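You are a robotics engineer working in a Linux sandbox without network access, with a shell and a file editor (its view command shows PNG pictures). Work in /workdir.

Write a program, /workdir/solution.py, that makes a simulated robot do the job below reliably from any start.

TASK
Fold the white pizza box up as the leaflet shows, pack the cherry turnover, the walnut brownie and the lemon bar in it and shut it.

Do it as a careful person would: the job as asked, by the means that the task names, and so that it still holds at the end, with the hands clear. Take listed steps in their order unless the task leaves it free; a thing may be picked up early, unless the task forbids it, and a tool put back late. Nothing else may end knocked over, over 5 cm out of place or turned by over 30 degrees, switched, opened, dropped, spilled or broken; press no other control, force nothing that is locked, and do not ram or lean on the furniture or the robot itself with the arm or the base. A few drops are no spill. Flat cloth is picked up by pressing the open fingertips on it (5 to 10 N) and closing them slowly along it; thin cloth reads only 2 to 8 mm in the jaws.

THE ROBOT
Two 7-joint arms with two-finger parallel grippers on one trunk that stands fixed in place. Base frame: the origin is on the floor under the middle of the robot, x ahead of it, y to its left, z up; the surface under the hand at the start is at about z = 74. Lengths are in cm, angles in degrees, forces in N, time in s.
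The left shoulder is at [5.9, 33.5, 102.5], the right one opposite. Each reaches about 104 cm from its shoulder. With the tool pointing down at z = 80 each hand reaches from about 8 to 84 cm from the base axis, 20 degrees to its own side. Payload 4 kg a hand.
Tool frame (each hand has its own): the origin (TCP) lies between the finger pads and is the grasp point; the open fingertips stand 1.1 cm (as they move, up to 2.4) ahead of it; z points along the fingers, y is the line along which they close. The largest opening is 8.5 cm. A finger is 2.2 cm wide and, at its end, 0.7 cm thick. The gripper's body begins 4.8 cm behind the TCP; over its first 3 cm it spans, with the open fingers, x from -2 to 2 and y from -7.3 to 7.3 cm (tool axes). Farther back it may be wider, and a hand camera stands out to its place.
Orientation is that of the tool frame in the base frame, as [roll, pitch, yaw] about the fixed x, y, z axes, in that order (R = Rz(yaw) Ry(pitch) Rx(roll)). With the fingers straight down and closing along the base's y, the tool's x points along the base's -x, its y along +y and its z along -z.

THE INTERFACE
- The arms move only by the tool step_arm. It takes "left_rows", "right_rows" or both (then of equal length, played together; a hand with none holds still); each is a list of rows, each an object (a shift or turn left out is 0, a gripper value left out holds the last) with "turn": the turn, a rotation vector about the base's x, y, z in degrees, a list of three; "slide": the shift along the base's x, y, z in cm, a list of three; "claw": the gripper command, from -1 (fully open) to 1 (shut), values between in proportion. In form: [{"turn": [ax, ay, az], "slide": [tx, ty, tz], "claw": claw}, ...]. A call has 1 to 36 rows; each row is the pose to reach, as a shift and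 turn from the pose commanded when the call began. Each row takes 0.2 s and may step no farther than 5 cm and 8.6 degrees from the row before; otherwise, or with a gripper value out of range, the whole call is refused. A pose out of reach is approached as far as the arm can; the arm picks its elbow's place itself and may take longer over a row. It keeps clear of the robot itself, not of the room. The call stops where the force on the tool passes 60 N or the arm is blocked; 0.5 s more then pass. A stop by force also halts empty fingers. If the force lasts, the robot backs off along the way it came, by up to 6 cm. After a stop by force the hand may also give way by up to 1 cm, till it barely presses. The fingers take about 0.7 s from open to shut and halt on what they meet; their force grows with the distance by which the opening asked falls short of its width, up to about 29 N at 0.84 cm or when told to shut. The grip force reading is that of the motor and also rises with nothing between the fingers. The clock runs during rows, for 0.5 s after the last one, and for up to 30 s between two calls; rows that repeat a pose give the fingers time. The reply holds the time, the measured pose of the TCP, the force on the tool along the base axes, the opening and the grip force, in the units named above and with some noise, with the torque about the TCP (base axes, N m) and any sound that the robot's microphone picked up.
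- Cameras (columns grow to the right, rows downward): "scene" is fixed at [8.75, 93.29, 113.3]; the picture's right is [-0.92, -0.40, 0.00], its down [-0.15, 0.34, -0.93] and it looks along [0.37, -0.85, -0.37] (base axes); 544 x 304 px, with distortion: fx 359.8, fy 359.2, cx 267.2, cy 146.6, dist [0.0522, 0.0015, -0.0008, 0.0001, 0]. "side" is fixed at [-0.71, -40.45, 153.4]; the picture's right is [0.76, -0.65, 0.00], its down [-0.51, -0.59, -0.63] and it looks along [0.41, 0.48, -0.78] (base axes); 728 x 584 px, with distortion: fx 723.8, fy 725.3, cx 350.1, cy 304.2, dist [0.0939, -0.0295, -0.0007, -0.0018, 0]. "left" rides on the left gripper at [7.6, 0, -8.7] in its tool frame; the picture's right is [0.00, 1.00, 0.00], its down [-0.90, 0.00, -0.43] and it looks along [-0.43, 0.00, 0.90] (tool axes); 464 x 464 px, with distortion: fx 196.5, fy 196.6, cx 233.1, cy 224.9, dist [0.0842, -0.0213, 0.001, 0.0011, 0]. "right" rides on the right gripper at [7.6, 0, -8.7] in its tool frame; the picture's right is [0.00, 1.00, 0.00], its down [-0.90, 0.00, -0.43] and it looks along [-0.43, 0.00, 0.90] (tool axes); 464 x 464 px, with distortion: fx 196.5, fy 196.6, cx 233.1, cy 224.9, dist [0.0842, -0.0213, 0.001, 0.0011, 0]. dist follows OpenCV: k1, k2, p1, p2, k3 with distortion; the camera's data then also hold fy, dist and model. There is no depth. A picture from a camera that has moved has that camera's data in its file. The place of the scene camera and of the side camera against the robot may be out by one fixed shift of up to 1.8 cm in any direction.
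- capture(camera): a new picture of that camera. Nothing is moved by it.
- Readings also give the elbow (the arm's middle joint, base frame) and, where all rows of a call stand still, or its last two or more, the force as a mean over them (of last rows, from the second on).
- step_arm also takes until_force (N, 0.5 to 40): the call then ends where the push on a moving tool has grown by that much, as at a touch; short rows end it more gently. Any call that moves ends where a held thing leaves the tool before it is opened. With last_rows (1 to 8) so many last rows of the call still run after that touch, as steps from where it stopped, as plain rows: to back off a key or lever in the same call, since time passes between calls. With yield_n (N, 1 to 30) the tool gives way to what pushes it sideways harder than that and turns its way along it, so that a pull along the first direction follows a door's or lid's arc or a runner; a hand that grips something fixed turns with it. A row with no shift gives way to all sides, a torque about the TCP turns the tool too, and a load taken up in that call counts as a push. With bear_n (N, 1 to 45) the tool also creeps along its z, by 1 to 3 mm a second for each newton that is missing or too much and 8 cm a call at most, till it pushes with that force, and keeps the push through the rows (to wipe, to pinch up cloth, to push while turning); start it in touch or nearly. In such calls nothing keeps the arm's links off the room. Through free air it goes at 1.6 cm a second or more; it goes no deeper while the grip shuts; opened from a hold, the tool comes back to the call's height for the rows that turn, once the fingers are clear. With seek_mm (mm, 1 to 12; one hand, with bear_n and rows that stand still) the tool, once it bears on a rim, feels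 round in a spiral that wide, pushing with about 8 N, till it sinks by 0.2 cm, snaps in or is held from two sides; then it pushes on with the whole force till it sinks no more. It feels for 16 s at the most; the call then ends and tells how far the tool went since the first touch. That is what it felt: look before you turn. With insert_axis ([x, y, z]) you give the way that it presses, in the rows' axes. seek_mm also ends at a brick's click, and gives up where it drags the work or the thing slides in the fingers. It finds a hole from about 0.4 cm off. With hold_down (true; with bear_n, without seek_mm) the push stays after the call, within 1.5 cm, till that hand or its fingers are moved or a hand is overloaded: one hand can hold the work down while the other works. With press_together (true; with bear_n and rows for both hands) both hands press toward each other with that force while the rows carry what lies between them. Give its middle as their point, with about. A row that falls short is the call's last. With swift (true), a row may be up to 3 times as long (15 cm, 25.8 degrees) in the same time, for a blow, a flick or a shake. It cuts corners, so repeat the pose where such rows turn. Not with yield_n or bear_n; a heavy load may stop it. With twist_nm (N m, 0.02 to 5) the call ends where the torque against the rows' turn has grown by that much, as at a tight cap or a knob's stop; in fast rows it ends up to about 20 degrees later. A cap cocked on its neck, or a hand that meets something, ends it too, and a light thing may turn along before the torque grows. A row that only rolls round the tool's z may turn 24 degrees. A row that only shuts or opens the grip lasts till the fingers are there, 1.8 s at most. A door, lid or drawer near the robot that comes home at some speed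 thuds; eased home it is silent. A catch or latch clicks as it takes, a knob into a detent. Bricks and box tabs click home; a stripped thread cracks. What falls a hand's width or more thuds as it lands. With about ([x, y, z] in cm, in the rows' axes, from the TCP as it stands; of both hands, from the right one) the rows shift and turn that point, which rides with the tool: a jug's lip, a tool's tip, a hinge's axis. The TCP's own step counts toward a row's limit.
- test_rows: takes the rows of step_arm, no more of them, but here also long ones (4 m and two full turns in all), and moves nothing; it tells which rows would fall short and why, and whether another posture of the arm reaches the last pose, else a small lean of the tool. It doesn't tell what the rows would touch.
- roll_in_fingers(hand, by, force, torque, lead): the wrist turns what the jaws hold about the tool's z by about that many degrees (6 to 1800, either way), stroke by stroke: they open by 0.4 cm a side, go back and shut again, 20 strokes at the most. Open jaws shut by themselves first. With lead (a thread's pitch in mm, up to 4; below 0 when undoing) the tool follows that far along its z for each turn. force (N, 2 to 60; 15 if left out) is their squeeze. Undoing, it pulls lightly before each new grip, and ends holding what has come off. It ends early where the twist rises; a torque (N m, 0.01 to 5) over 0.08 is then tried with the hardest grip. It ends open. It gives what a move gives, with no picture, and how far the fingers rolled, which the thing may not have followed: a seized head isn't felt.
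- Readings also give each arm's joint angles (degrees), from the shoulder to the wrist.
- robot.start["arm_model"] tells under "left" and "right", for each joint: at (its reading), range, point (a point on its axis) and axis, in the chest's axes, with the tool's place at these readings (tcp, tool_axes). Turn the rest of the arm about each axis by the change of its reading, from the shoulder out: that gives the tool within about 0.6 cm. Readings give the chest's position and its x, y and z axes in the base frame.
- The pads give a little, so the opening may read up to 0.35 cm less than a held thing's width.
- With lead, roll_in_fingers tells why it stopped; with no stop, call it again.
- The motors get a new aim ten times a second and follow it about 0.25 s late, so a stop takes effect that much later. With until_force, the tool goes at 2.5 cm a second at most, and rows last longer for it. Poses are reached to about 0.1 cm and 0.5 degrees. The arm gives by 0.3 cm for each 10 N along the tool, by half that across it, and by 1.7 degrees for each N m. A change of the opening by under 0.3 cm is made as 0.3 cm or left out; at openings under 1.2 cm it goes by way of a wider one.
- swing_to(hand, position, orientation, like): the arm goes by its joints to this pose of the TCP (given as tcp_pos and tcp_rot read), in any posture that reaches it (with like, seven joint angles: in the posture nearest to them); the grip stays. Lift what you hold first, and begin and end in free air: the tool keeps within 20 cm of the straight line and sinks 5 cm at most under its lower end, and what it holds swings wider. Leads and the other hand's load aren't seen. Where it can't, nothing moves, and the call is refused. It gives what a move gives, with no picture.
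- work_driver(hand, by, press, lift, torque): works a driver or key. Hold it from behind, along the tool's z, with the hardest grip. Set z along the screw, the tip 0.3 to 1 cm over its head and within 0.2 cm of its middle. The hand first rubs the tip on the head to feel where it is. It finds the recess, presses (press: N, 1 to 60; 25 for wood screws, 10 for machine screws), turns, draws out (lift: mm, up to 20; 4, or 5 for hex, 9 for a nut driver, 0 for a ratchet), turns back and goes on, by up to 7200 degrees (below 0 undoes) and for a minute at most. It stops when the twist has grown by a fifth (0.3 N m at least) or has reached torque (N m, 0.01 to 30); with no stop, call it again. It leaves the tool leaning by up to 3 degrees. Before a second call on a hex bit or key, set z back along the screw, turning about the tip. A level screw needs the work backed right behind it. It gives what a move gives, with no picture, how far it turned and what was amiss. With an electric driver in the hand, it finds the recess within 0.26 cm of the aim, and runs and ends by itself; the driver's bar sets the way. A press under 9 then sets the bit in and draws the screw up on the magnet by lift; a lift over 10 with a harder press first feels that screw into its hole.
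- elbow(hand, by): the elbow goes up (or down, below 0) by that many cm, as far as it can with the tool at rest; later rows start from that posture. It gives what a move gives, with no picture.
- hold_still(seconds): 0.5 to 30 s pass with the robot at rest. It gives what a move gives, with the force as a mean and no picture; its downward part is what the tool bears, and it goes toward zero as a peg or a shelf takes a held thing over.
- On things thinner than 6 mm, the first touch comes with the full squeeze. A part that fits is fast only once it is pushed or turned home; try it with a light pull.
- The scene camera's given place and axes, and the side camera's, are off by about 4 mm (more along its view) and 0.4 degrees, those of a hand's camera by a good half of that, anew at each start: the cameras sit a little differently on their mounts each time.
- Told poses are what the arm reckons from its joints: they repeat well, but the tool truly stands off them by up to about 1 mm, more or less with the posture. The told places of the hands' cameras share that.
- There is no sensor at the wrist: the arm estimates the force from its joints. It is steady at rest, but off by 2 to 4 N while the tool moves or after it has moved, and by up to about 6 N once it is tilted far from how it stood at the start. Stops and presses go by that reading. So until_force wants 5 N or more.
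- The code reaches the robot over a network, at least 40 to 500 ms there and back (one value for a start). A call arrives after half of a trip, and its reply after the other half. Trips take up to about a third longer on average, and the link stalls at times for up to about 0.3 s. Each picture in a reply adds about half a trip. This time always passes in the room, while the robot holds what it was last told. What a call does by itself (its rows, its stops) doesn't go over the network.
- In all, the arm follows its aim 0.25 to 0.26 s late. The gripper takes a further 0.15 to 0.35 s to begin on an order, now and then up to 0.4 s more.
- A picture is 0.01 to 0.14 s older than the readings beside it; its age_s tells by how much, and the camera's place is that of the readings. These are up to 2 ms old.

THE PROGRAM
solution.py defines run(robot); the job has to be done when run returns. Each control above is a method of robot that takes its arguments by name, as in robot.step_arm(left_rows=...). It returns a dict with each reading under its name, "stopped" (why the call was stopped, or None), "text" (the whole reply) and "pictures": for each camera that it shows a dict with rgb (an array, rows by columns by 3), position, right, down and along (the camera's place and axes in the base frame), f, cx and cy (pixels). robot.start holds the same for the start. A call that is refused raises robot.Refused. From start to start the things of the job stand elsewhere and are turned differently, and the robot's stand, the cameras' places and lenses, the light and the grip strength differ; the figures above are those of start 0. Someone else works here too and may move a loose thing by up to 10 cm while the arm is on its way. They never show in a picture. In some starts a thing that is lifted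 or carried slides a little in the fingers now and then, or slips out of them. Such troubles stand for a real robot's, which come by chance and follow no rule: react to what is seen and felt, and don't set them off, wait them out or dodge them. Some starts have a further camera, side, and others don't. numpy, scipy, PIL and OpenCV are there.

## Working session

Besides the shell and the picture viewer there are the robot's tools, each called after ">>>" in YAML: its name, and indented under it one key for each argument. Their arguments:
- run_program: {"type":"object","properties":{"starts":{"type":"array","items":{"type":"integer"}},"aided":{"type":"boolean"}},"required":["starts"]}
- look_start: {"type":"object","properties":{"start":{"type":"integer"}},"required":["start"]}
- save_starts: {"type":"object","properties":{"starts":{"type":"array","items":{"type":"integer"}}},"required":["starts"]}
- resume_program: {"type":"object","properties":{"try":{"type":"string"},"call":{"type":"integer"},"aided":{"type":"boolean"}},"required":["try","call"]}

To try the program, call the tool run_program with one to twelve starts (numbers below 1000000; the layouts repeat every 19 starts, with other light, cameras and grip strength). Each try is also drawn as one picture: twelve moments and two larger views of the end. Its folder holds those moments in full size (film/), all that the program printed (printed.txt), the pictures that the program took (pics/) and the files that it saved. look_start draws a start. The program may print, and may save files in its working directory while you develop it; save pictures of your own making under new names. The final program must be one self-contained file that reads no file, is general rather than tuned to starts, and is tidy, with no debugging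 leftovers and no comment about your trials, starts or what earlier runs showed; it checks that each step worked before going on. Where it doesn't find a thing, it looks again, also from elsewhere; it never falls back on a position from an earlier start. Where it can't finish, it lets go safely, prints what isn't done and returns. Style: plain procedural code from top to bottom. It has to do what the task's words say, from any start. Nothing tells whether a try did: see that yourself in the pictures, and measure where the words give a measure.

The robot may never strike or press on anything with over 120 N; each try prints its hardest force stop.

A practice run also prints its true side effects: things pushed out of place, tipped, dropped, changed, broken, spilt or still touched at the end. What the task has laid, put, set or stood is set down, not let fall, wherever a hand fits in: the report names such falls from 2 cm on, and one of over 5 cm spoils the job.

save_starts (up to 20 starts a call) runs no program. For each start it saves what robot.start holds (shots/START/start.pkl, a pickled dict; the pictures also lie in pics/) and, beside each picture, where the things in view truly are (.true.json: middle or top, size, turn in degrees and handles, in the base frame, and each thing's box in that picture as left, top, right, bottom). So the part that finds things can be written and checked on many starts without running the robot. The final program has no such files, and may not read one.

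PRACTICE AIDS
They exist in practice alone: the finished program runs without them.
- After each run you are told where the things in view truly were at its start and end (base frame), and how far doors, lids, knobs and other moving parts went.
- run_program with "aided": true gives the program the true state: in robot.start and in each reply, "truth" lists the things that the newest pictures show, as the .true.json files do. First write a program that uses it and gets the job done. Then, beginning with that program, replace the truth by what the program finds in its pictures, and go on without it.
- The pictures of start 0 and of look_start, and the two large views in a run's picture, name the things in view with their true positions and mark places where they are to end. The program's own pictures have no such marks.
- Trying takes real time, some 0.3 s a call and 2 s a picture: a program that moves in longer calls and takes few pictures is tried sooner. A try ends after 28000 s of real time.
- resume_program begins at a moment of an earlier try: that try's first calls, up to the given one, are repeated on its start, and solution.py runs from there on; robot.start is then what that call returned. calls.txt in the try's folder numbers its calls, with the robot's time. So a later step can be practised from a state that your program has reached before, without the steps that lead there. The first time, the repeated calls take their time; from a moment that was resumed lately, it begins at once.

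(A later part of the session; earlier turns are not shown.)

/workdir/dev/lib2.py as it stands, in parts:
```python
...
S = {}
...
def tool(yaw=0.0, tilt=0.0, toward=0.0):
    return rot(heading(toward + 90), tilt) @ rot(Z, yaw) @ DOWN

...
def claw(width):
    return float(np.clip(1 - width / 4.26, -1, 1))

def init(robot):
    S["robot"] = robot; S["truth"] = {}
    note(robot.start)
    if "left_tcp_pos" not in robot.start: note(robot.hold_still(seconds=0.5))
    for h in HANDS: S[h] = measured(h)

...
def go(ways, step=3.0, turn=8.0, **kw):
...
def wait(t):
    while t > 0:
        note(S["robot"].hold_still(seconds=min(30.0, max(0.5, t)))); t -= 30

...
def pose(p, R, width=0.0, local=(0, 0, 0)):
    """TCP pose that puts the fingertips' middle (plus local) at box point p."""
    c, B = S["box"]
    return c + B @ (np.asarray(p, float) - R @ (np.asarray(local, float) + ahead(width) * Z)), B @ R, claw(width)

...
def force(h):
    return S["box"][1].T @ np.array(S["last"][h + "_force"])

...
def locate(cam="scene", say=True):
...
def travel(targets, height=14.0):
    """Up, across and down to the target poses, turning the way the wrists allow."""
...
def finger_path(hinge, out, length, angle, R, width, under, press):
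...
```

View /workdir/dev/a.png

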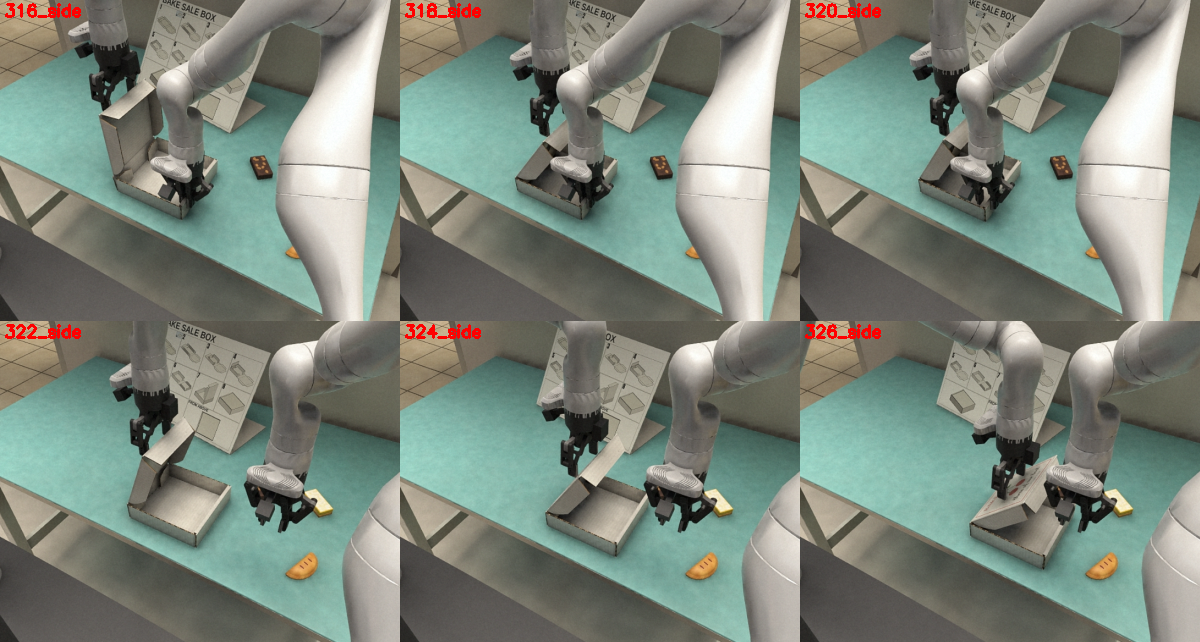

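```bash
cd /workdir
cat > dev/e11.py <<'EOF'
def run(robot):
    init(robot); locate("side")
    go({"right": [S["right"] + (claw(3),)] * 3})
    G=tool(0,35,180); P=np.array([-5.5,-9.3,3.2])
    go({"right":[pose(P,G,3)]},step=1,turn=4); go({"right":[pose(P,G,0)]*3}); locate("side"); box=S["box"]
    def look(): locate("side"); S["box"]=box
    h="left"; R=tool(270); H=np.array([0,9.67,0])
    travel({h: finger_path(H, Y, 23.27, 33, R, 8.5, 2.5, -3)}, height=26)
    go({h:[finger_path(H, Y, 23.27, a, R, 8.5, 2.5, 0) for a in np.arange(33,90,3)]})
    def at(y,z): return pose([0,y,z],R,8.5,(-1.1,0,0))
    def edge(a, r=15.8):
        a = np.radians(a)
        return at(9.67 - r * np.sin(a) + 0.14 * np.cos(a), 4.95 + r * np.cos(a) + 0.14 * np.sin(a))
    go({h: [edge(a) for a in np.arange(3, 58, 3)]}); look()
    go({"right": [S["right"] + (claw(2.5),)] * 3}); look()
    go({"right": [pose(P-5*G[:,2],G,2.5),pose(P-7*G[:,2]-22*Y,G,2.5)]}); look()
    for a0 in (57,72,81):
        go({h: [edge(a) for a in np.arange(a0+3, a0+(16 if a0<60 else 10), 3)]}); print(force(h),end=""); look()
    for dz in (0.3,0.6,1.0):
        p,Rr,c=edge(90); go({h:[(p-dz*Z,Rr,c)]},step=0.2); print(force(h),end=""); look()
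    go({h:[(p+dz*Z,Rr,c)]},step=0.2); look()
    go({h:[(p+14*Z,Rr,c)]},step=0.5); look(); wait(10); locate("scene")
EOF
cat dev/lib2.py dev/e11.py > solution.py
```

```text
(no output)
```

>>> resume_program:
  try: "022_start16"
  call: 263
  aided: true

```text
start 16: the program ran to its end; ended at 794 s after 31 calls; force stops 0; side effects: none; picture: runs/024_start16/film.png
truly, at the start (base frame, cm): white pizza box middle [44.9, 13.5, 74.1], turned 0.0 degrees; cherry turnover middle [43.9, -27.5, 75.0], turned 160.0 degrees; white pizza box inside top [44.9, 13.7, 74.3], turned 0.0 degrees; walnut brownie middle [62.3, -9.3, 74.9], turned 40.0 degrees; lemon bar middle [64.5, -24.0, 75.0], turned -130.0 degrees; white pizza box left side middle [33.4, 13.5, 74.1], turned to 0.0 degrees (shut 90.0, open 0.0); white pizza box back wall middle [44.9, 25.6, 74.1], turned to -0.0 degrees (shut 90.0, open 0.0); white pizza box front wall middle [45.0, 1.5, 74.1], turned to -0.0 degrees (shut 90.0, open 0.0); white pizza box right side middle [56.5, 13.6, 74.1], turned to 0.0 degrees (shut 90.0, open 0.0); white pizza box left back ear middle [33.3, 25.5, 74.1], turned to 0.0 degrees (shut 90.0, open 0.0); white pizza box wall top middle [45.0, -1.3, 74.1], turned to -0.0 degrees (shut 90.0, open 0.0); white pizza box left front ear middle [33.5, 1.2, 74.1], turned to -0.0 degrees (shut 90.0, open 0.0); white pizza box right back ear middle [56.4, 25.6, 74.1], turned to 0.0 degrees (shut 90.0, open 0.0); white pizza box right front ear middle [56.6, 1.4, 74.1], turned to -0.0 degrees (shut 90.0, open 0.0); white pizza box inner wall middle [45.1, -4.0, 74.1], turned to 0.0 degrees (shut 90.0, open 0.0); white pizza box lid middle [44.8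, 37.2, 74.1], turned to 0.0 degrees (shut 90.0, open 0.0)
truly, at the end (base frame, cm): white pizza box middle [45.7, 9.8, 74.1], turned 2.0 degrees; cherry turnover middle [43.9, -27.5, 75.0], turned 160.0 degrees; white pizza box inside top [45.7, 9.9, 74.3], turned 2.0 degrees; walnut brownie middle [62.3, -9.3, 74.9], turned 40.0 degrees; lemon bar middle [64.5, -24.0, 75.0], turned -130.0 degrees; white pizza box lid flap middle [45.5, 15.7, 94.6], turned to 101.8 degrees (shut 90.0, open 0.0); white pizza box wall top middle [45.9, 0.4, 79.1], turned to 73.7 degrees (shut 90.0, open 0.0); white pizza box lid middle [45.4, 19.9, 86.7], turned to 54.5 degrees (shut 90.0, open 0.0); white pizza box left lid wing middle [36.9, 17.8, 86.5], turned to 94.4 degrees (shut 90.0, open 0.0); white pizza box right lid wing middle [54.1, 18.3, 86.5], turned to 90.4 degrees (shut 90.0, open 0.0); white pizza box inner wall middle [45.9, 0.8, 76.8], turned to 105.1 degrees (shut 90.0, open 0.0); white pizza box front wall middle [45.9, 0.1, 76.6], turned to 89.7 degrees (shut 90.0, open 0.0); white pizza box left side middle [36.5, 9.5, 76.6], turned to 89.7 degrees (shut 90.0, open 0.0); white pizza box right side middle [54.8, 10.0, 76.6], turned to 89.6 degrees (shut 90.0, open 0.0); white pizza box right back ear middle [51.9, 19.3, 76.6], turned to 89.7 degrees (shut 90.0, open 0.0); white pizza box left back ear middle [39.0, 19.0, 76.6], turned to 88.7 degrees (shut 90.0, open 0.0)
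truly, parts that move: white pizza box left side turns from 90 (shut) to 0 (open) degrees: 0 at the start, 0 to 89.7 on the way, 89.7 at the end; white pizza box back wall turns from 90 (shut) to 0 (open) degrees: -0 at the start, -0 to 90.7 on the way, 89.3 at the end; white pizza box front wall turns from 90 (shut) to 0 (open) degrees: -0 at the start, -0 to 89.8 on the way, 89.7 at the end; white pizza box right side turns from 90 (shut) to 0 (open) degrees: 0 at the start, 0 to 89.7 on the way, 89.6 at the end; white pizza box left back ear turns from 90 (shut) to 0 (open) degrees: 0 at the start, 0 to 96.4 on the way, 88.7 at the end; white pizza box wall top turns from 90 (shut) to 0 (open) degrees: -0 at the start, -0 to 77 on the way, 73.7 at the end; white pizza box left front ear turns from 90 (shut) to 0 (open) degrees: -0 at the start, -0 to 89.6 on the way, 89.6 at the end; white pizza box right back ear turns from 90 (shut) to 0 (open) degrees: 0 at the start, 0 to 96.1 on the way, 89.7 at the end
   box [45.6, 10.2, 74.2] 1.0 0 FW=90 IW=103 LBE=96 LFE=90 LS=89 LF=102 RBE=96 RLW=90 RS=89 WT=77 t=735
   box [45.6, 10.2, 74.2] 1.0 0 FW=90 IW=105 LBE=96 LFE=90 LS=89 LF=102 RBE=96 RLW=90 RS=89 WT=75 t=741
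   box [45.6, 10.2, 74.1] 0.6 0 BW=91 FW=90 IW=105 LBE=96 LFE=90 LLW=96 LS=89 L=56 LF=102 RBE=96 RLW=90 RS=89 WT=75 t=758
   box [45.6, 10.1, 74.1] 0.6 0 BW=91 FW=90 IW=105 LBE=96 LFE=90 LLW=97 LS=89 L=56 LF=102 RBE=96 RLW=90 RS=89 WT=74 t=760
STOP None ['right hand out of reach, approached as far as the arm can: row 8 (row 8: joint 4 at its end (1 is at the shoulder); short by 2.6 cm and 0.0 degrees)']
   box [45.6, 10.0, 74.1] 0.6 0 BW=91 FW=90 IW=105 LBE=96 LFE=90 LLW=94 LS=89 L=56 LF=102 RBE=96 RLW=90 RS=89 WT=74 t=764
[-0.71 -0.59 -3.3 ]   box [45.7, 9.9, 74.1] 1.1 0 BW=91 FW=90 IW=105 LBE=96 LFE=90 LLW=94 LS=89 L=71 LF=102 RBE=96 RLW=90 RS=89 WT=74 t=766
[-0.59  0.81 -1.  ]   box [45.6, 9.9, 74.1] 1.1 0 BW=91 FW=90 IW=105 LBE=96 LFE=90 LLW=94 LS=89 L=80 LF=102 RBE=96 RLW=90 RS=89 WT=74 t=767
[-1.79  0.63 -2.4 ]   box [45.7, 9.9, 74.1] 1.1 0 BW=91 FW=90 IW=105 LBE=96 LFE=90 LLW=94 LS=89 L=89 LF=102 RBE=96 RLW=90 RS=89 WT=74 t=769
[ 1.28 -1.32 -1.3 ]   box [45.7, 9.9, 74.1] 1.1 0 BW=91 FW=90 IW=105 LBE=96 LFE=90 LLW=94 LS=89 L=90 LF=102 RBE=96 RLW=90 RS=89 WT=74 t=770
[-1.49  0.83 -1.5 ]   box [45.7, 9.9, 74.1] 1.1 0 BW=91 FW=90 IW=105 LBE=96 LFE=90 LLW=94 LS=90 L=91 LF=102 RBE=96 RLW=90 RS=90 WT=74 t=772
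[-1.97  1.73  5.  ]   box [45.7, 9.9, 74.1] 1.1 0 BW=91 FW=90 IW=105 LBE=96 LFE=90 LLW=94 LS=90 L=92 LF=102 RBE=96 RLW=90 RS=90 WT=74 t=773
   box [45.7, 9.8, 74.1] 1.1 0 BW=89 FW=90 IW=105 LBE=96 LFE=90 LLW=94 LS=90 L=87 LF=102 RBE=96 RLW=90 RS=90 WT=74 t=776
   box [45.7, 9.8, 74.1] 2.0 0 BW=89 FW=90 IW=105 LBE=96 LFE=90 LLW=94 LS=90 L=54 LF=102 RBE=90 RLW=90 RS=90 WT=74 t=782
   box [45.7, 9.8, 74.1] 2.0 0 BW=89 FW=90 IW=105 LBE=89 LFE=90 LLW=94 LS=90 L=54 LF=102 RBE=90 RLW=90 RS=90 WT=74 t=793
```

```bash
cd /workdir; ls; ls dev; cat dev/lib2.py
```

```text
dev
pics
runs
shots
solution.py
start0
a.png
b.png
e1.py
e10.py
e11.py
e2.py
e3.py
e4.py
e5.py
e6.py
e7.py
e8.py
e9.py
fitk.py
lib0.py
lib1.py
lib2.py
scenes.png
sides.png
summ.py
util.py
import numpy as np, cv2, pickle
from scipy.spatial.transform import Rotation as Rot
np.set_printoptions(precision=2, suppress=True, linewidth=200)
HANDS = ("left", "right")
SHOULDER = {"left": np.array([5.9, 33.5, 102.5]), "right": np.array([5.9, -33.5, 102.5])}
X, Y, Z = np.eye(3)
DOWN = np.diag([-1.0, 1.0, -1.0])
S = {}
TABLE = 74.0

def unit(v):
    v = np.asarray(v, float)
    return v / np.linalg.norm(v)

def rot(axis, deg):
    return Rot.from_rotvec(unit(axis) * np.radians(deg)).as_matrix()

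def heading(deg):
    return np.array([np.cos(np.radians(deg)), np.sin(np.radians(deg)), 0.0])

def tool(yaw=0.0, tilt=0.0, toward=0.0):
    return rot(heading(toward + 90), tilt) @ rot(Z, yaw) @ DOWN

def ahead(width):
    return np.sqrt(5.71 ** 2 - (width / 2 - 0.55) ** 2) - 3.27

def claw(width):
    return float(np.clip(1 - width / 4.26, -1, 1))

def init(robot):
    S["robot"] = robot; S["truth"] = {}
    note(robot.start)
    if "left_tcp_pos" not in robot.start: note(robot.hold_still(seconds=0.5))
    for h in HANDS: S[h] = measured(h)

def note(r):
    if "left_tcp_pos" in r: S["last"] = r
    for t in r.get("truth") or []: S["truth"][t["name"].replace("white pizza box ", "")] = t
    for line in r.get("text", "").split("\n"):
        if "sound" in line or "click" in line or "thud" in line: print("   >>", line[:200])
    return r

def measured(h):
    r = S["last"]
    return np.array(r[h + "_tcp_pos"], float), Rot.from_euler("xyz", r[h + "_tcp_rot"], degrees=True).as_matrix()

def densify(start, way, step, turn):
    out = []; p0, R0 = start
    for p1, R1, c in way:
        rv = Rot.from_matrix(R1 @ R0.T).as_rotvec()
        n = max(1, int(np.ceil(max(np.linalg.norm(p1 - p0) / step, np.degrees(np.linalg.norm(rv)) / turn))))
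        for k in range(1, n + 1):
            out.append((p0 + (p1 - p0) * k / n, Rot.from_rotvec(rv * k / n).as_matrix() @ R0, c))
        p0, R0 = p1, R1
    return out

def go(ways, step=3.0, turn=8.0, **kw):
    paths = {h: densify(S[h], w, step, turn) for h, w in ways.items()}
    n = max(len(p) for p in paths.values())
    for p in paths.values(): p += [p[-1]] * (n - len(p))
    i = 0
    while i < n:
        args = {}
        for h, path in paths.items():
            p0, R0 = S[h]; rows = []
            for p, R, c in path[i:i + 36]:
                row = {"slide": (p - p0).tolist(), "turn": np.degrees(Rot.from_matrix(R @ R0.T).as_rotvec()).tolist()}
                if c is not None: row["claw"] = c
                rows.append(row)
            args[h + "_rows"] = rows
        r = note(S["robot"].step_arm(**args, **kw))
        short = "short" in r["text"] or "reach" in r["text"]
        for h, path in paths.items():
            S[h] = measured(h) if (r["stopped"] or short) else path[i:i + 36][-1][:2]
        if r["stopped"] or short:
            print("STOP", r["stopped"], [l for l in r["text"].split("\n") if "short" in l or "reach" in l])
            if r["stopped"] and "left the tool" in r["stopped"]:
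                i += max(1, int(r["stopped"].split("row ")[1].split()[0]) - 1); continue
            break
        i += 36
    return r

def wait(t):
    while t > 0:
        note(S["robot"].hold_still(seconds=min(30.0, max(0.5, t)))); t -= 30

def cap(cam):
    return note(S["robot"].capture(camera=cam))["pictures"][cam]

def pose(p, R, width=0.0, local=(0, 0, 0)):
    """TCP pose that puts the fingertips' middle (plus local) at box point p."""
    c, B = S["box"]
    return c + B @ (np.asarray(p, float) - R @ (np.asarray(local, float) + ahead(width) * Z)), B @ R, claw(width)

def tip(h, width=0.0, local=(0, 0, 0)):
    c, B = S["box"]; p, R = measured(h)
    return B.T @ (p + R @ (np.asarray(local, float) + ahead(width) * Z) - c)

def force(h):
    return S["box"][1].T @ np.array(S["last"][h + "_force"])

def in_reach(h, p, R):
    c, B = S["box"]
    for _ in range(40):
        arm = c + B @ (np.asarray(p, float) - 33.4 * R[:, 2]) - SHOULDER[h]
        d = np.linalg.norm(arm)
        if 27 < d < 69: break
        R = rot(np.cross(Z, B.T @ arm), 1.0 if d <= 27 else -1.0) @ R
    return R

def locate(cam="scene", say=True):
    old = S.get("box")
    cap(cam); T = S["truth"]; b = T["white pizza box"]
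    ax = T["back wall"]["axis"] if "back wall" in T else heading(b["yaw"])
    yaw = np.degrees(np.arctan2(ax[1], ax[0]))
    if abs(yaw - b["yaw"]) > 0.7: yaw = b["yaw"]
    S["box"] = np.array([b["centre"][0], b["centre"][1], TABLE]), rot(Z, yaw)
    if say: print("   box", b["centre"], round(yaw, 1), b["tilt"], " ".join("%s=%.0f" % ("".join(w[0] for w in n.split()).upper(), t["now"]) for n, t in sorted(T.items()) if "now" in t and abs(t["now"]) > 1.5), "t=%d" % S["last"]["time_s"])

def yaw_of(h, R):
    a = np.degrees(np.arctan2(R[1, 1] * 0 - R[1, 0] - R[0, 1], R[1, 1] - R[0, 0]))
    return (a + 50) % 360 - 50 if h == "left" else (a - 50) % -360 + 50

def travel(targets, height=14.0):
    """Up, across and down to the target poses, turning the way the wrists allow."""
    ways = {}
    for h, (p1, R1, c) in targets.items():
        p0, R0 = S[h]; z = max(TABLE + height, p1[2])
        a0, a1 = yaw_of(h, R0), yaw_of(h, R1)
        t0, t1 = [Rot.from_matrix(R @ (rot(Z, a) @ DOWN).T).as_rotvec() for R, a in ((R0, a0), (R1, a1))]
        q0, q1 = np.r_[p0[:2], max(z, p0[2])], np.r_[p1[:2], z]
        n = int(max(abs(a1 - a0) / 7.5, np.degrees(np.linalg.norm(t1 - t0)) / 7.5, np.linalg.norm(q1 - q0) / 3.5)) + 1
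        ways[h] = [(q0, R0, None)] + [(q0 + (q1 - q0) * f, Rot.from_rotvec(t0 + (t1 - t0) * f).as_matrix() @ rot(Z, a0 + (a1 - a0) * f) @ DOWN, c) for f in np.arange(1, n + 1) / n] + [(p1, R1, c)]
    return go(ways, step=4.0, turn=8.5)

def park(h):
    s = 1 if h == "left" else -1
    c = S["box"][0]
    travel({h: (np.array([c[0] - 2, c[1] + s * 27 + (15 if h == "left" else 0), TABLE + 24]), tool(0), None)})

def hold(h, p, R, load=30):
    R = in_reach(h, p, R)
    travel({h: pose(np.add(p, [0, 0, 2.0]), R)})
    go({h: [pose(np.add(p, [0, 0, 1.0]), R)]})
    tare = np.array(S["last"][h + "_force"])
    away = unit((S[h][0] - SHOULDER[h]) * [1, 1, 0])
    go({h: [pose(np.add(p, [0, 0, 0.5]), R)]})
    for want in (load / 2, load, load):
        miss = want * Z - (np.array(S["last"][h + "_force"]) - tare)
        shift = -0.05 * miss - 0.02 * (miss[2] * away + (miss @ away) * Z)
        go({h: [(S[h][0] + shift, S[h][1], None)]}, step=0.4)
        print("   hold", np.array(S["last"][h + "_force"]) - tare, measured(h)[0] - S[h][0], tip(h), end="")
    print()

def release(h):
    p, R = measured(h)
    go({h: [(p + 0.1 * Z, S[h][1], None), (p + Z, S[h][1], None)]}, step=0.5)
    print("   release err", measured(h)[0] - S[h][0])

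def finger_path(hinge, out, length, angle, R, width, under, press):
    a = np.radians(angle); side = np.sign((R.T @ -out)[0]) * 1.1
    r = length - under
    if angle < 90:
        rho, z = length * np.cos(a) + 0.14 * np.sin(a) - press, 0.14 + length * np.sin(a) - 0.14 * np.cos(a) - under
    else:
        rho, z = r * np.cos(a) + 0.14 * np.sin(a) - press * np.sin(a), 0.14 + r * np.sin(a) - (0.14 - press) * np.cos(a)
    return pose(hinge + rho * out + z * Z, R, width, (side, 0, 0))

def panel_angle(h, hinge, out, R, width):
    q = tip(h, width, (np.sign((R.T @ -out)[0]) * 1.1, 0, 0)) - hinge - 0.14 * Z
    return np.degrees(np.arctan2(q[2], q @ out) + np.arcsin(0.14 / np.hypot(q[2], q @ out)))

def get_under(h, hinge, out, length, R, width=8.5, lift=0.65, load=12.0):
    along = np.cross(Z, out); half = width / 2 + 0.35; low = -0.2
    fx = np.sign((R.T @ -out)[0]) * 1.1; sy = np.sign((R.T @ along)[1])
    A, Bf = (fx, sy * half, 0), (fx, -sy * half, 0)
    yaw = np.degrees(0.65 / (2 * half)); roll = np.degrees(lift / (2 * half))
    def at(finger, gap, z, turn, tip_up):
        s = 1 if finger is A else -1
        return pose(hinge + (length + gap) * out + s * half * along + z * Z, rot(Z, turn) @ rot(out, tip_up) @ rot(along, 1) @ R, width, finger)
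    def rep(tag):
        a, b = tip(h, width, A) - hinge, tip(h, width, Bf) - hinge
        f = force(h) - tare
        print("   %s A %.2f %.2f B %.2f %.2f F %.1f %.1f" % (tag, a @ out - length, a[2], b @ out - length, b[2], f @ out, f[2]), end="")
        return a, b, f
    travel({h: at(A, 0.8, 1.2, yaw, 0)})
    go({h: [at(A, 0.6, 0.5, yaw, 0)]}, step=0.4); tare = force(h)
    go({h: [at(A, 0.5, low, yaw, -1), at(A, -0.6, low, yaw, -1)]}, step=0.2); a, b, f = rep("pre")
    press = 0.6 + np.clip(0.06 * (load - f @ out), -0.2, 0.6)
    go({h: [at(A, -press, low, yaw, -1), at(A, -press, 0.25, yaw, roll * 0.4)]}, step=0.12, turn=1); a, b, f = rep("lift%.2f" % press)
    sag = np.clip(0.25 - a[2], -0.3, 0.3)
    go({h: [at(A, -press, lift + sag, yaw, roll)]}, step=0.12, turn=1); a, b, f = rep("up")
    sag = np.clip(sag + lift - a[2], -0.3, 0.4)
    go({h: [at(A, -press - 0.05, lift + sag, yaw, roll), at(Bf, -press - 0.05, sag, -yaw, roll)]}, step=0.15, turn=1.3); rep("swap")
    way = []
    for z in np.arange(0.2, 0.45 * length, 0.2):
        f = np.interp(z / length, [0.15, 0.4], [1, 0])
        way.append(at(Bf, np.sqrt(length ** 2 - (z + lift) ** 2) - length - press - 0.05, z + sag, -yaw * f, roll * f))
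    go({h: way}); rep("rise")
    print()
    return np.degrees(np.arcsin((z + lift) / length)), sag, press

def fold(h, hinge, out, length, R, top, dwell, width=8.5, lift=0.65, load=12, back=True):
    a0, sag, press = get_under(h, hinge, out, length, R, width, lift, load)
    way = []
    for a in np.arange(a0 + 3, top + 0.1, 4.0):
        p, Rr, c = finger_path(hinge, out, length, a, R, width, np.interp(a, [35, 70], [lift, 1.0]), np.interp(a, [a0, 60], [press, 0.35]))
        way.append((p + Z * sag * np.interp(a, [35, 90], [1, 0]), Rr, c))
    go({h: way})
    aim = a
    for _ in range(4):
        now = panel_angle(h, hinge, out, R, width); print("   at %.0f F %s" % (now, force(h)), end="")
        if now > top - 1.5 or top <= 90: break
        aim += min(top - now, 8); go({h: [finger_path(hinge, out, length, aim, R, width, 1.0, 0.35)]}, step=0.2)
    print()
    wait(dwell)
    if back: go({h: [finger_path(hinge, out, length, a, R, width, 1.0, 0) for a in np.arange(top, top * 0.45 - 8, -8)]})

def fold_ear(h, sx, sy, R, top=142, dwell=5, start=-40):
    corner = np.array([sx * 9.15, sy * 9.3, 2.0])
    def post(a):
        a = np.radians(a); u = np.array([-sx * np.sin(a), sy * np.cos(a), 0]); n = np.array([-sx * np.cos(a), -sy * np.sin(a), 0])
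        return corner + 3.8 * u - n * (0.14 + 1.1 * abs(n @ R[:, 0]) + 1.3 * abs(n @ R[:, 1]))
    travel({h: pose(post(start), R)})
    go({h: [pose(post(a), R) for a in np.linspace(start, top, 24)]})
    print("   ear", tip(h) - post(top), force(h))
    wait(dwell)
    go({h: [pose(post(a), R) for a in np.linspace(top, 55, 9)]})

def carry(h, sx, target, yaw=0):
    R = tool(-90 if h == "right" else 90); p = [sx * 9.15, 0 if h == "right" else 5, 2.2]
    R = in_reach(h, p, R)
    travel({h: pose(p, R, 4)})
    go({h: [pose(p, R, 0)] * 3})
    c0, B0 = S["box"]; y0 = np.degrees(np.arctan2(B0[1, 0], B0[0, 0])); way = []
    for f in np.linspace(0, 1, 16)[1:]:
        S["box"] = c0 + f * (np.r_[target, TABLE] - c0), rot(Z, y0 + f * (yaw - y0))
        way.append(pose(p, R))
    go({h: way}); print("   carried", S["last"][h + "_gripper_width"], force(h))
    go({h: [S[h] + (claw(3),)] * 3})

def front_up():
    h = "right"; R = tool(-90); hinge = np.array([0, -9.65, 0])
    fold(h, hinge, -Y, 10.22, R, 90, 0, load=9, back=False)
    def edge(a):
        a = np.radians(a)
        return pose([0, -9.65 + 4.2 * np.sin(a) - 0.14 * np.cos(a) + 0.3, 4.94 + 4.2 * np.cos(a) + 0.14 * np.sin(a)], R, 8.5, (1.1, 0, 0))
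    go({h: [edge(a) for a in np.arange(5, 86, 5)]}); print("   pre-crease", tip(h, 8.5, (1.1, 0, 0)), force(h)); locate()
    go({h: [edge(a) for a in np.arange(80, 0, -10)] + [pose([0, -16, 10.5], R, 8.5, (1.1, 0, 0))]})

def roll():
    h = "right"
    def at(y, z, tilt, w=4.0): return pose([0, y, z], tool(0, tilt, -90), w, (0, -w / 2, 0))
    def rep(w=4.0): print("   roll", tip(h, w, (0, -w / 2, 0)), force(h), S["last"][h + "_gripper_width"], S["last"][h + "_finger_force"], end=""); locate()
    travel({h: at(-18, 3.4, 50)})
    go({h: [at(-9.4, 3.8, 50)]}, step=0.6); rep()
    go({h: [at(-9.2, 3.0, 30)]}, step=0.4, turn=3); rep()
    go({h: [at(-9.2, 2.5, 15), at(-9.2, 2.3, 0)]}, step=0.4, turn=3); rep()
    for w in (3.2, 2.4, 1.6):
        go({h: [at(-9.1, 2.0, 0, w)] * 3}); rep(w)
    go({h: [at(-9.4, 2.0, 0, 0.9)[:2] + (1.0,)] * 4}); rep(0.9)
    wait(2)
    go({h: [at(-9.79, 2.0, 0, 0.9)[:2] + (claw(4),)] * 4}); rep()
```

```bash
cd /workdir; for f in e7 e8 e9 e10 e11; do echo "=== $f"; cat dev/$f.py; done; cat dev/util.py
```

```text
=== e7
def run(robot):
    init(robot); locate()
    hold("left", [5, 0, 0], tool(180, 15, 45), 35); locate()
    fold("right", np.array([-9.15, 0.0, 0]), -X, 4.82, tool(0), 148, 25); locate()
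    release("left"); park("left")
    carry("right", -1, [46, 10]); locate()
    hold("right", [-5, 0, 0], tool(0, 15, -135), 35); locate()
    fold("left", np.array([9.15, 0.0, 0]), X, 4.82, tool(180), 148, 25); locate()
    release("right"); park("left")
    hold("right", [0, -5, 0], tool(-90-180, 20, -90), 15); locate()
    fold_ear("left", 1, 1, tool(270)); locate()
    fold_ear("left", -1, 1, tool(270)); locate()
    release("right"); park("right")
    hold("left", [0, 5, 0], tool(270, 20, 90), 35); locate()
    fold_ear("right", 1, -1, tool(-270)); locate()
    fold_ear("right", -1, -1, tool(-270)); locate()
    front_up(); locate()
    roll()
    release("left"); park("left"); park("right"); locate("side")
=== e8
def run(robot):
    init(robot); locate()
    h="left"
    S[h]=measured(h)
    go({h:[(S[h][0]+4*Z,S[h][1],None)]},step=0.5); S[h]=measured(h)
    R=tool(180,20,20)
    go({h:[pose([3,3,9],tool(270,20,90)),pose([7,-3,8],tool(225,25,45)),pose([7,-9.3,7],R)]}); locate()
    go({"right":[S["right"]+(claw(0.85),)]*6}); print(S["last"]["right_gripper_width"],S["last"]["right_finger_force"]); locate()
    for z in (5.1,4.7,4.3,3.9,3.5,3.1,2.7):
        go({h:[pose([7-0.35*(5.5-z),-9.3,z],R)]},step=0.2); print(tip(h),force(h),force("right"),S["last"]["right_gripper_width"],S["truth"]["left side"]["now"],end=""); locate()
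    go({h:[pose([7,-9.3,7],R)]},step=0.5); locate()
    h="right"
    go({h:[(S[h][0],S[h][1],claw(5))]*4}); print(tip(h),force(h),S["last"]["right_gripper_width"],end=""); locate()
    cap("right")
=== e9
def run(robot):
    init(robot); locate()
    S["right"]=measured("right"); go({"right":[(S["right"][0]-0.3*Z,S["right"][1],None)]}); S["right"]=measured("right")
    h="left"; go({h:[(S[h][0]+np.array([0,20,8]),S[h][1],None)]})
    park("left")
    hold("right", [4.5, 22, 0], tool(0, 15, -110), 35); locate()
    fold("left", np.array([-8.7, 25.0, 0]), -X, 4.12, tool(0), 155, 25, lift=0.6); locate()
    release("right"); 
    travel({"right": pose([0, -9.3, 2.2], tool(0), 4)})
    go({"right": [pose([0, -9.3, 2.2], tool(0), 0)] * 3}); locate()
    h="left"; R=tool(270)
    fold(h, np.array([0, 14.48, 0]), Y, 18.46, R, 40, 0, load=6, back=False); locate()
    def at(y,z): return pose([0,y,z],R,8.5,(-1.1,0,0))
    for y,z in ((25,14.0),(20,17),(15,19),(10,20)):
        go({h:[at(y,z)]},step=1); print(force(h),end=""); locate()
    def edge(a, r=16.5):
        a = np.radians(a)
        return at(9.67 - r * np.sin(a) + 0.14 * np.cos(a), 4.95 + r * np.cos(a) + 0.14 * np.sin(a))
    go({h: [edge(a) for a in np.arange(3, 31, 3)]}); locate()
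=== e10
def lid_frame(bw, lh):
    """origin at the lid's hinge, axes of the lid (y along, z inner normal) in the box frame"""
    return np.array([0, 9.67, 0.14]) + rot(X, bw) @ [0, 4.81, 0], rot(X, bw + lh)
def run(robot):
    init(robot); locate('side')
    travel({"right": pose([-6, -9.3, 2.2], tool(0), 4)})
    go({"right": [pose([-6, -9.3, 2.2], tool(0), 0)] * 3}); locate('side')
    fold_ear("left",1,1,tool(270),165,10,60); fold_ear("left",-1,1,tool(270),165,10,60); locate('side')
    go({"left":[pose([0,15,12],tool(270))]}); park("left")
    h="left"; G=tool(90,40,90)
    def wing(bw, w=0, back=0):
        o, A = lid_frame(bw, 0)
        return pose(o + A @ (np.array([8.62, 7.0, 1.6]) - back * G[:, 2]), A @ G, w)
    travel({h: wing(0, 3, 6)})
    go({h: [wing(0, 3)]}); go({h: [wing(0, 0)] * 3}); print(S["last"]["left_gripper_width"]); locate('side')
    for a0 in (0,22,44,66):
        go({h: [wing(a) for a in np.arange(a0+2, a0+23, 2)]}); print(force(h), force("right"),end=""); locate("side")
    wait(20)
    go({h: [wing(a) for a in np.arange(85, 54, -3)]}); locate('side')
    go({h: [wing(55, 3)] * 3}); locate('side')
    go({h: [wing(55, 3, 8)]}); locate('side')
=== e11
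def run(robot):
    init(robot); locate("side")
    go({"right": [S["right"] + (claw(3),)] * 3})
    G=tool(0,35,180); P=np.array([-5.5,-9.3,3.2])
    go({"right":[pose(P,G,3)]},step=1,turn=4); go({"right":[pose(P,G,0)]*3}); locate("side"); box=S["box"]
    def look(): locate("side"); S["box"]=box
    h="left"; R=tool(270); H=np.array([0,9.67,0])
    travel({h: finger_path(H, Y, 23.27, 33, R, 8.5, 2.5, -3)}, height=26)
    go({h:[finger_path(H, Y, 23.27, a, R, 8.5, 2.5, 0) for a in np.arange(33,90,3)]})
    def at(y,z): return pose([0,y,z],R,8.5,(-1.1,0,0))
    def edge(a, r=15.8):
        a = np.radians(a)
        return at(9.67 - r * np.sin(a) + 0.14 * np.cos(a), 4.95 + r * np.cos(a) + 0.14 * np.sin(a))
    go({h: [edge(a) for a in np.arange(3, 58, 3)]}); look()
    go({"right": [S["right"] + (claw(2.5),)] * 3}); look()
    go({"right": [pose(P-5*G[:,2],G,2.5),pose(P-7*G[:,2]-22*Y,G,2.5)]}); look()
    for a0 in (57,72,81):
        go({h: [edge(a) for a in np.arange(a0+3, a0+(16 if a0<60 else 10), 3)]}); print(force(h),end=""); look()
    for dz in (0.3,0.6,1.0):
        p,Rr,c=edge(90); go({h:[(p-dz*Z,Rr,c)]},step=0.2); print(force(h),end=""); look()
    go({h:[(p+dz*Z,Rr,c)]},step=0.2); look()
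    go({h:[(p+14*Z,Rr,c)]},step=0.5); look(); wait(10); locate("scene")
import cv2,numpy as np,glob,pickle,json,sys
def montage(files,out,cols=3,scale=1.0,labels=True):
    ims=[]
    for f in files:
        im=cv2.imread(f) if isinstance(f,str) else f
        im=cv2.resize(im,None,fx=scale,fy=scale,interpolation=cv2.INTER_CUBIC if scale>1 else cv2.INTER_AREA)
        if labels and isinstance(f,str): cv2.putText(im,f.split('/')[-1][:-4],(4,16),0,0.55,(0,0,255),2)
        ims.append(im)
    H=max(i.shape[0] for i in ims);W=max(i.shape[1] for i in ims)
    ims=[cv2.copyMakeBorder(i,0,H-i.shape[0],0,W-i.shape[1],0) for i in ims]
    while len(ims)%cols: ims.append(ims[0]*0)
    cv2.imwrite(out,np.vstack([np.hstack(ims[i:i+cols]) for i in range(0,len(ims),cols)]))
def project(pic,P):
    P=np.asarray(P,float); d=P-np.asarray(pic['position'])
    z=d@np.asarray(pic['along']); x=d@np.asarray(pic['right'])/z; y=d@np.asarray(pic['down'])/z
    k1,k2,p1,p2,k3=pic['dist']; r2=x*x+y*y; g=1+k1*r2+k2*r2*r2+k3*r2**3
    u=x*g+2*p1*x*y+p2*(r2+2*x*x); v=y*g+p1*(r2+2*y*y)+2*p2*x*y
    uv=np.stack([pic['f']*u+pic['cx'],pic['fy']*v+pic['cy']],-1)
    uv[(z<=0)|(r2>2.6)]=-1e4
    return uv
def ortho(pic,c,yaw,xr,yr,res,z):
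    a=np.radians(yaw); xs=np.arange(xr[0],xr[1],res); ys=np.arange(yr[0],yr[1],res)
    X,Y=np.meshgrid(xs,ys,indexing='ij')
    P=np.stack([c[0]+X*np.cos(a)-Y*np.sin(a),c[1]+X*np.sin(a)+Y*np.cos(a),X*0+z],-1)
    uv=project(pic,P).astype(np.float32)
    return cv2.remap(pic['rgb'][...,::-1].copy(),uv[...,0],uv[...,1],cv2.INTER_CUBIC)
def loadpic(png):
    p=json.load(open(png[:-4]+'.json')); p['rgb']=cv2.imread(png)[...,::-1].copy(); return p
```

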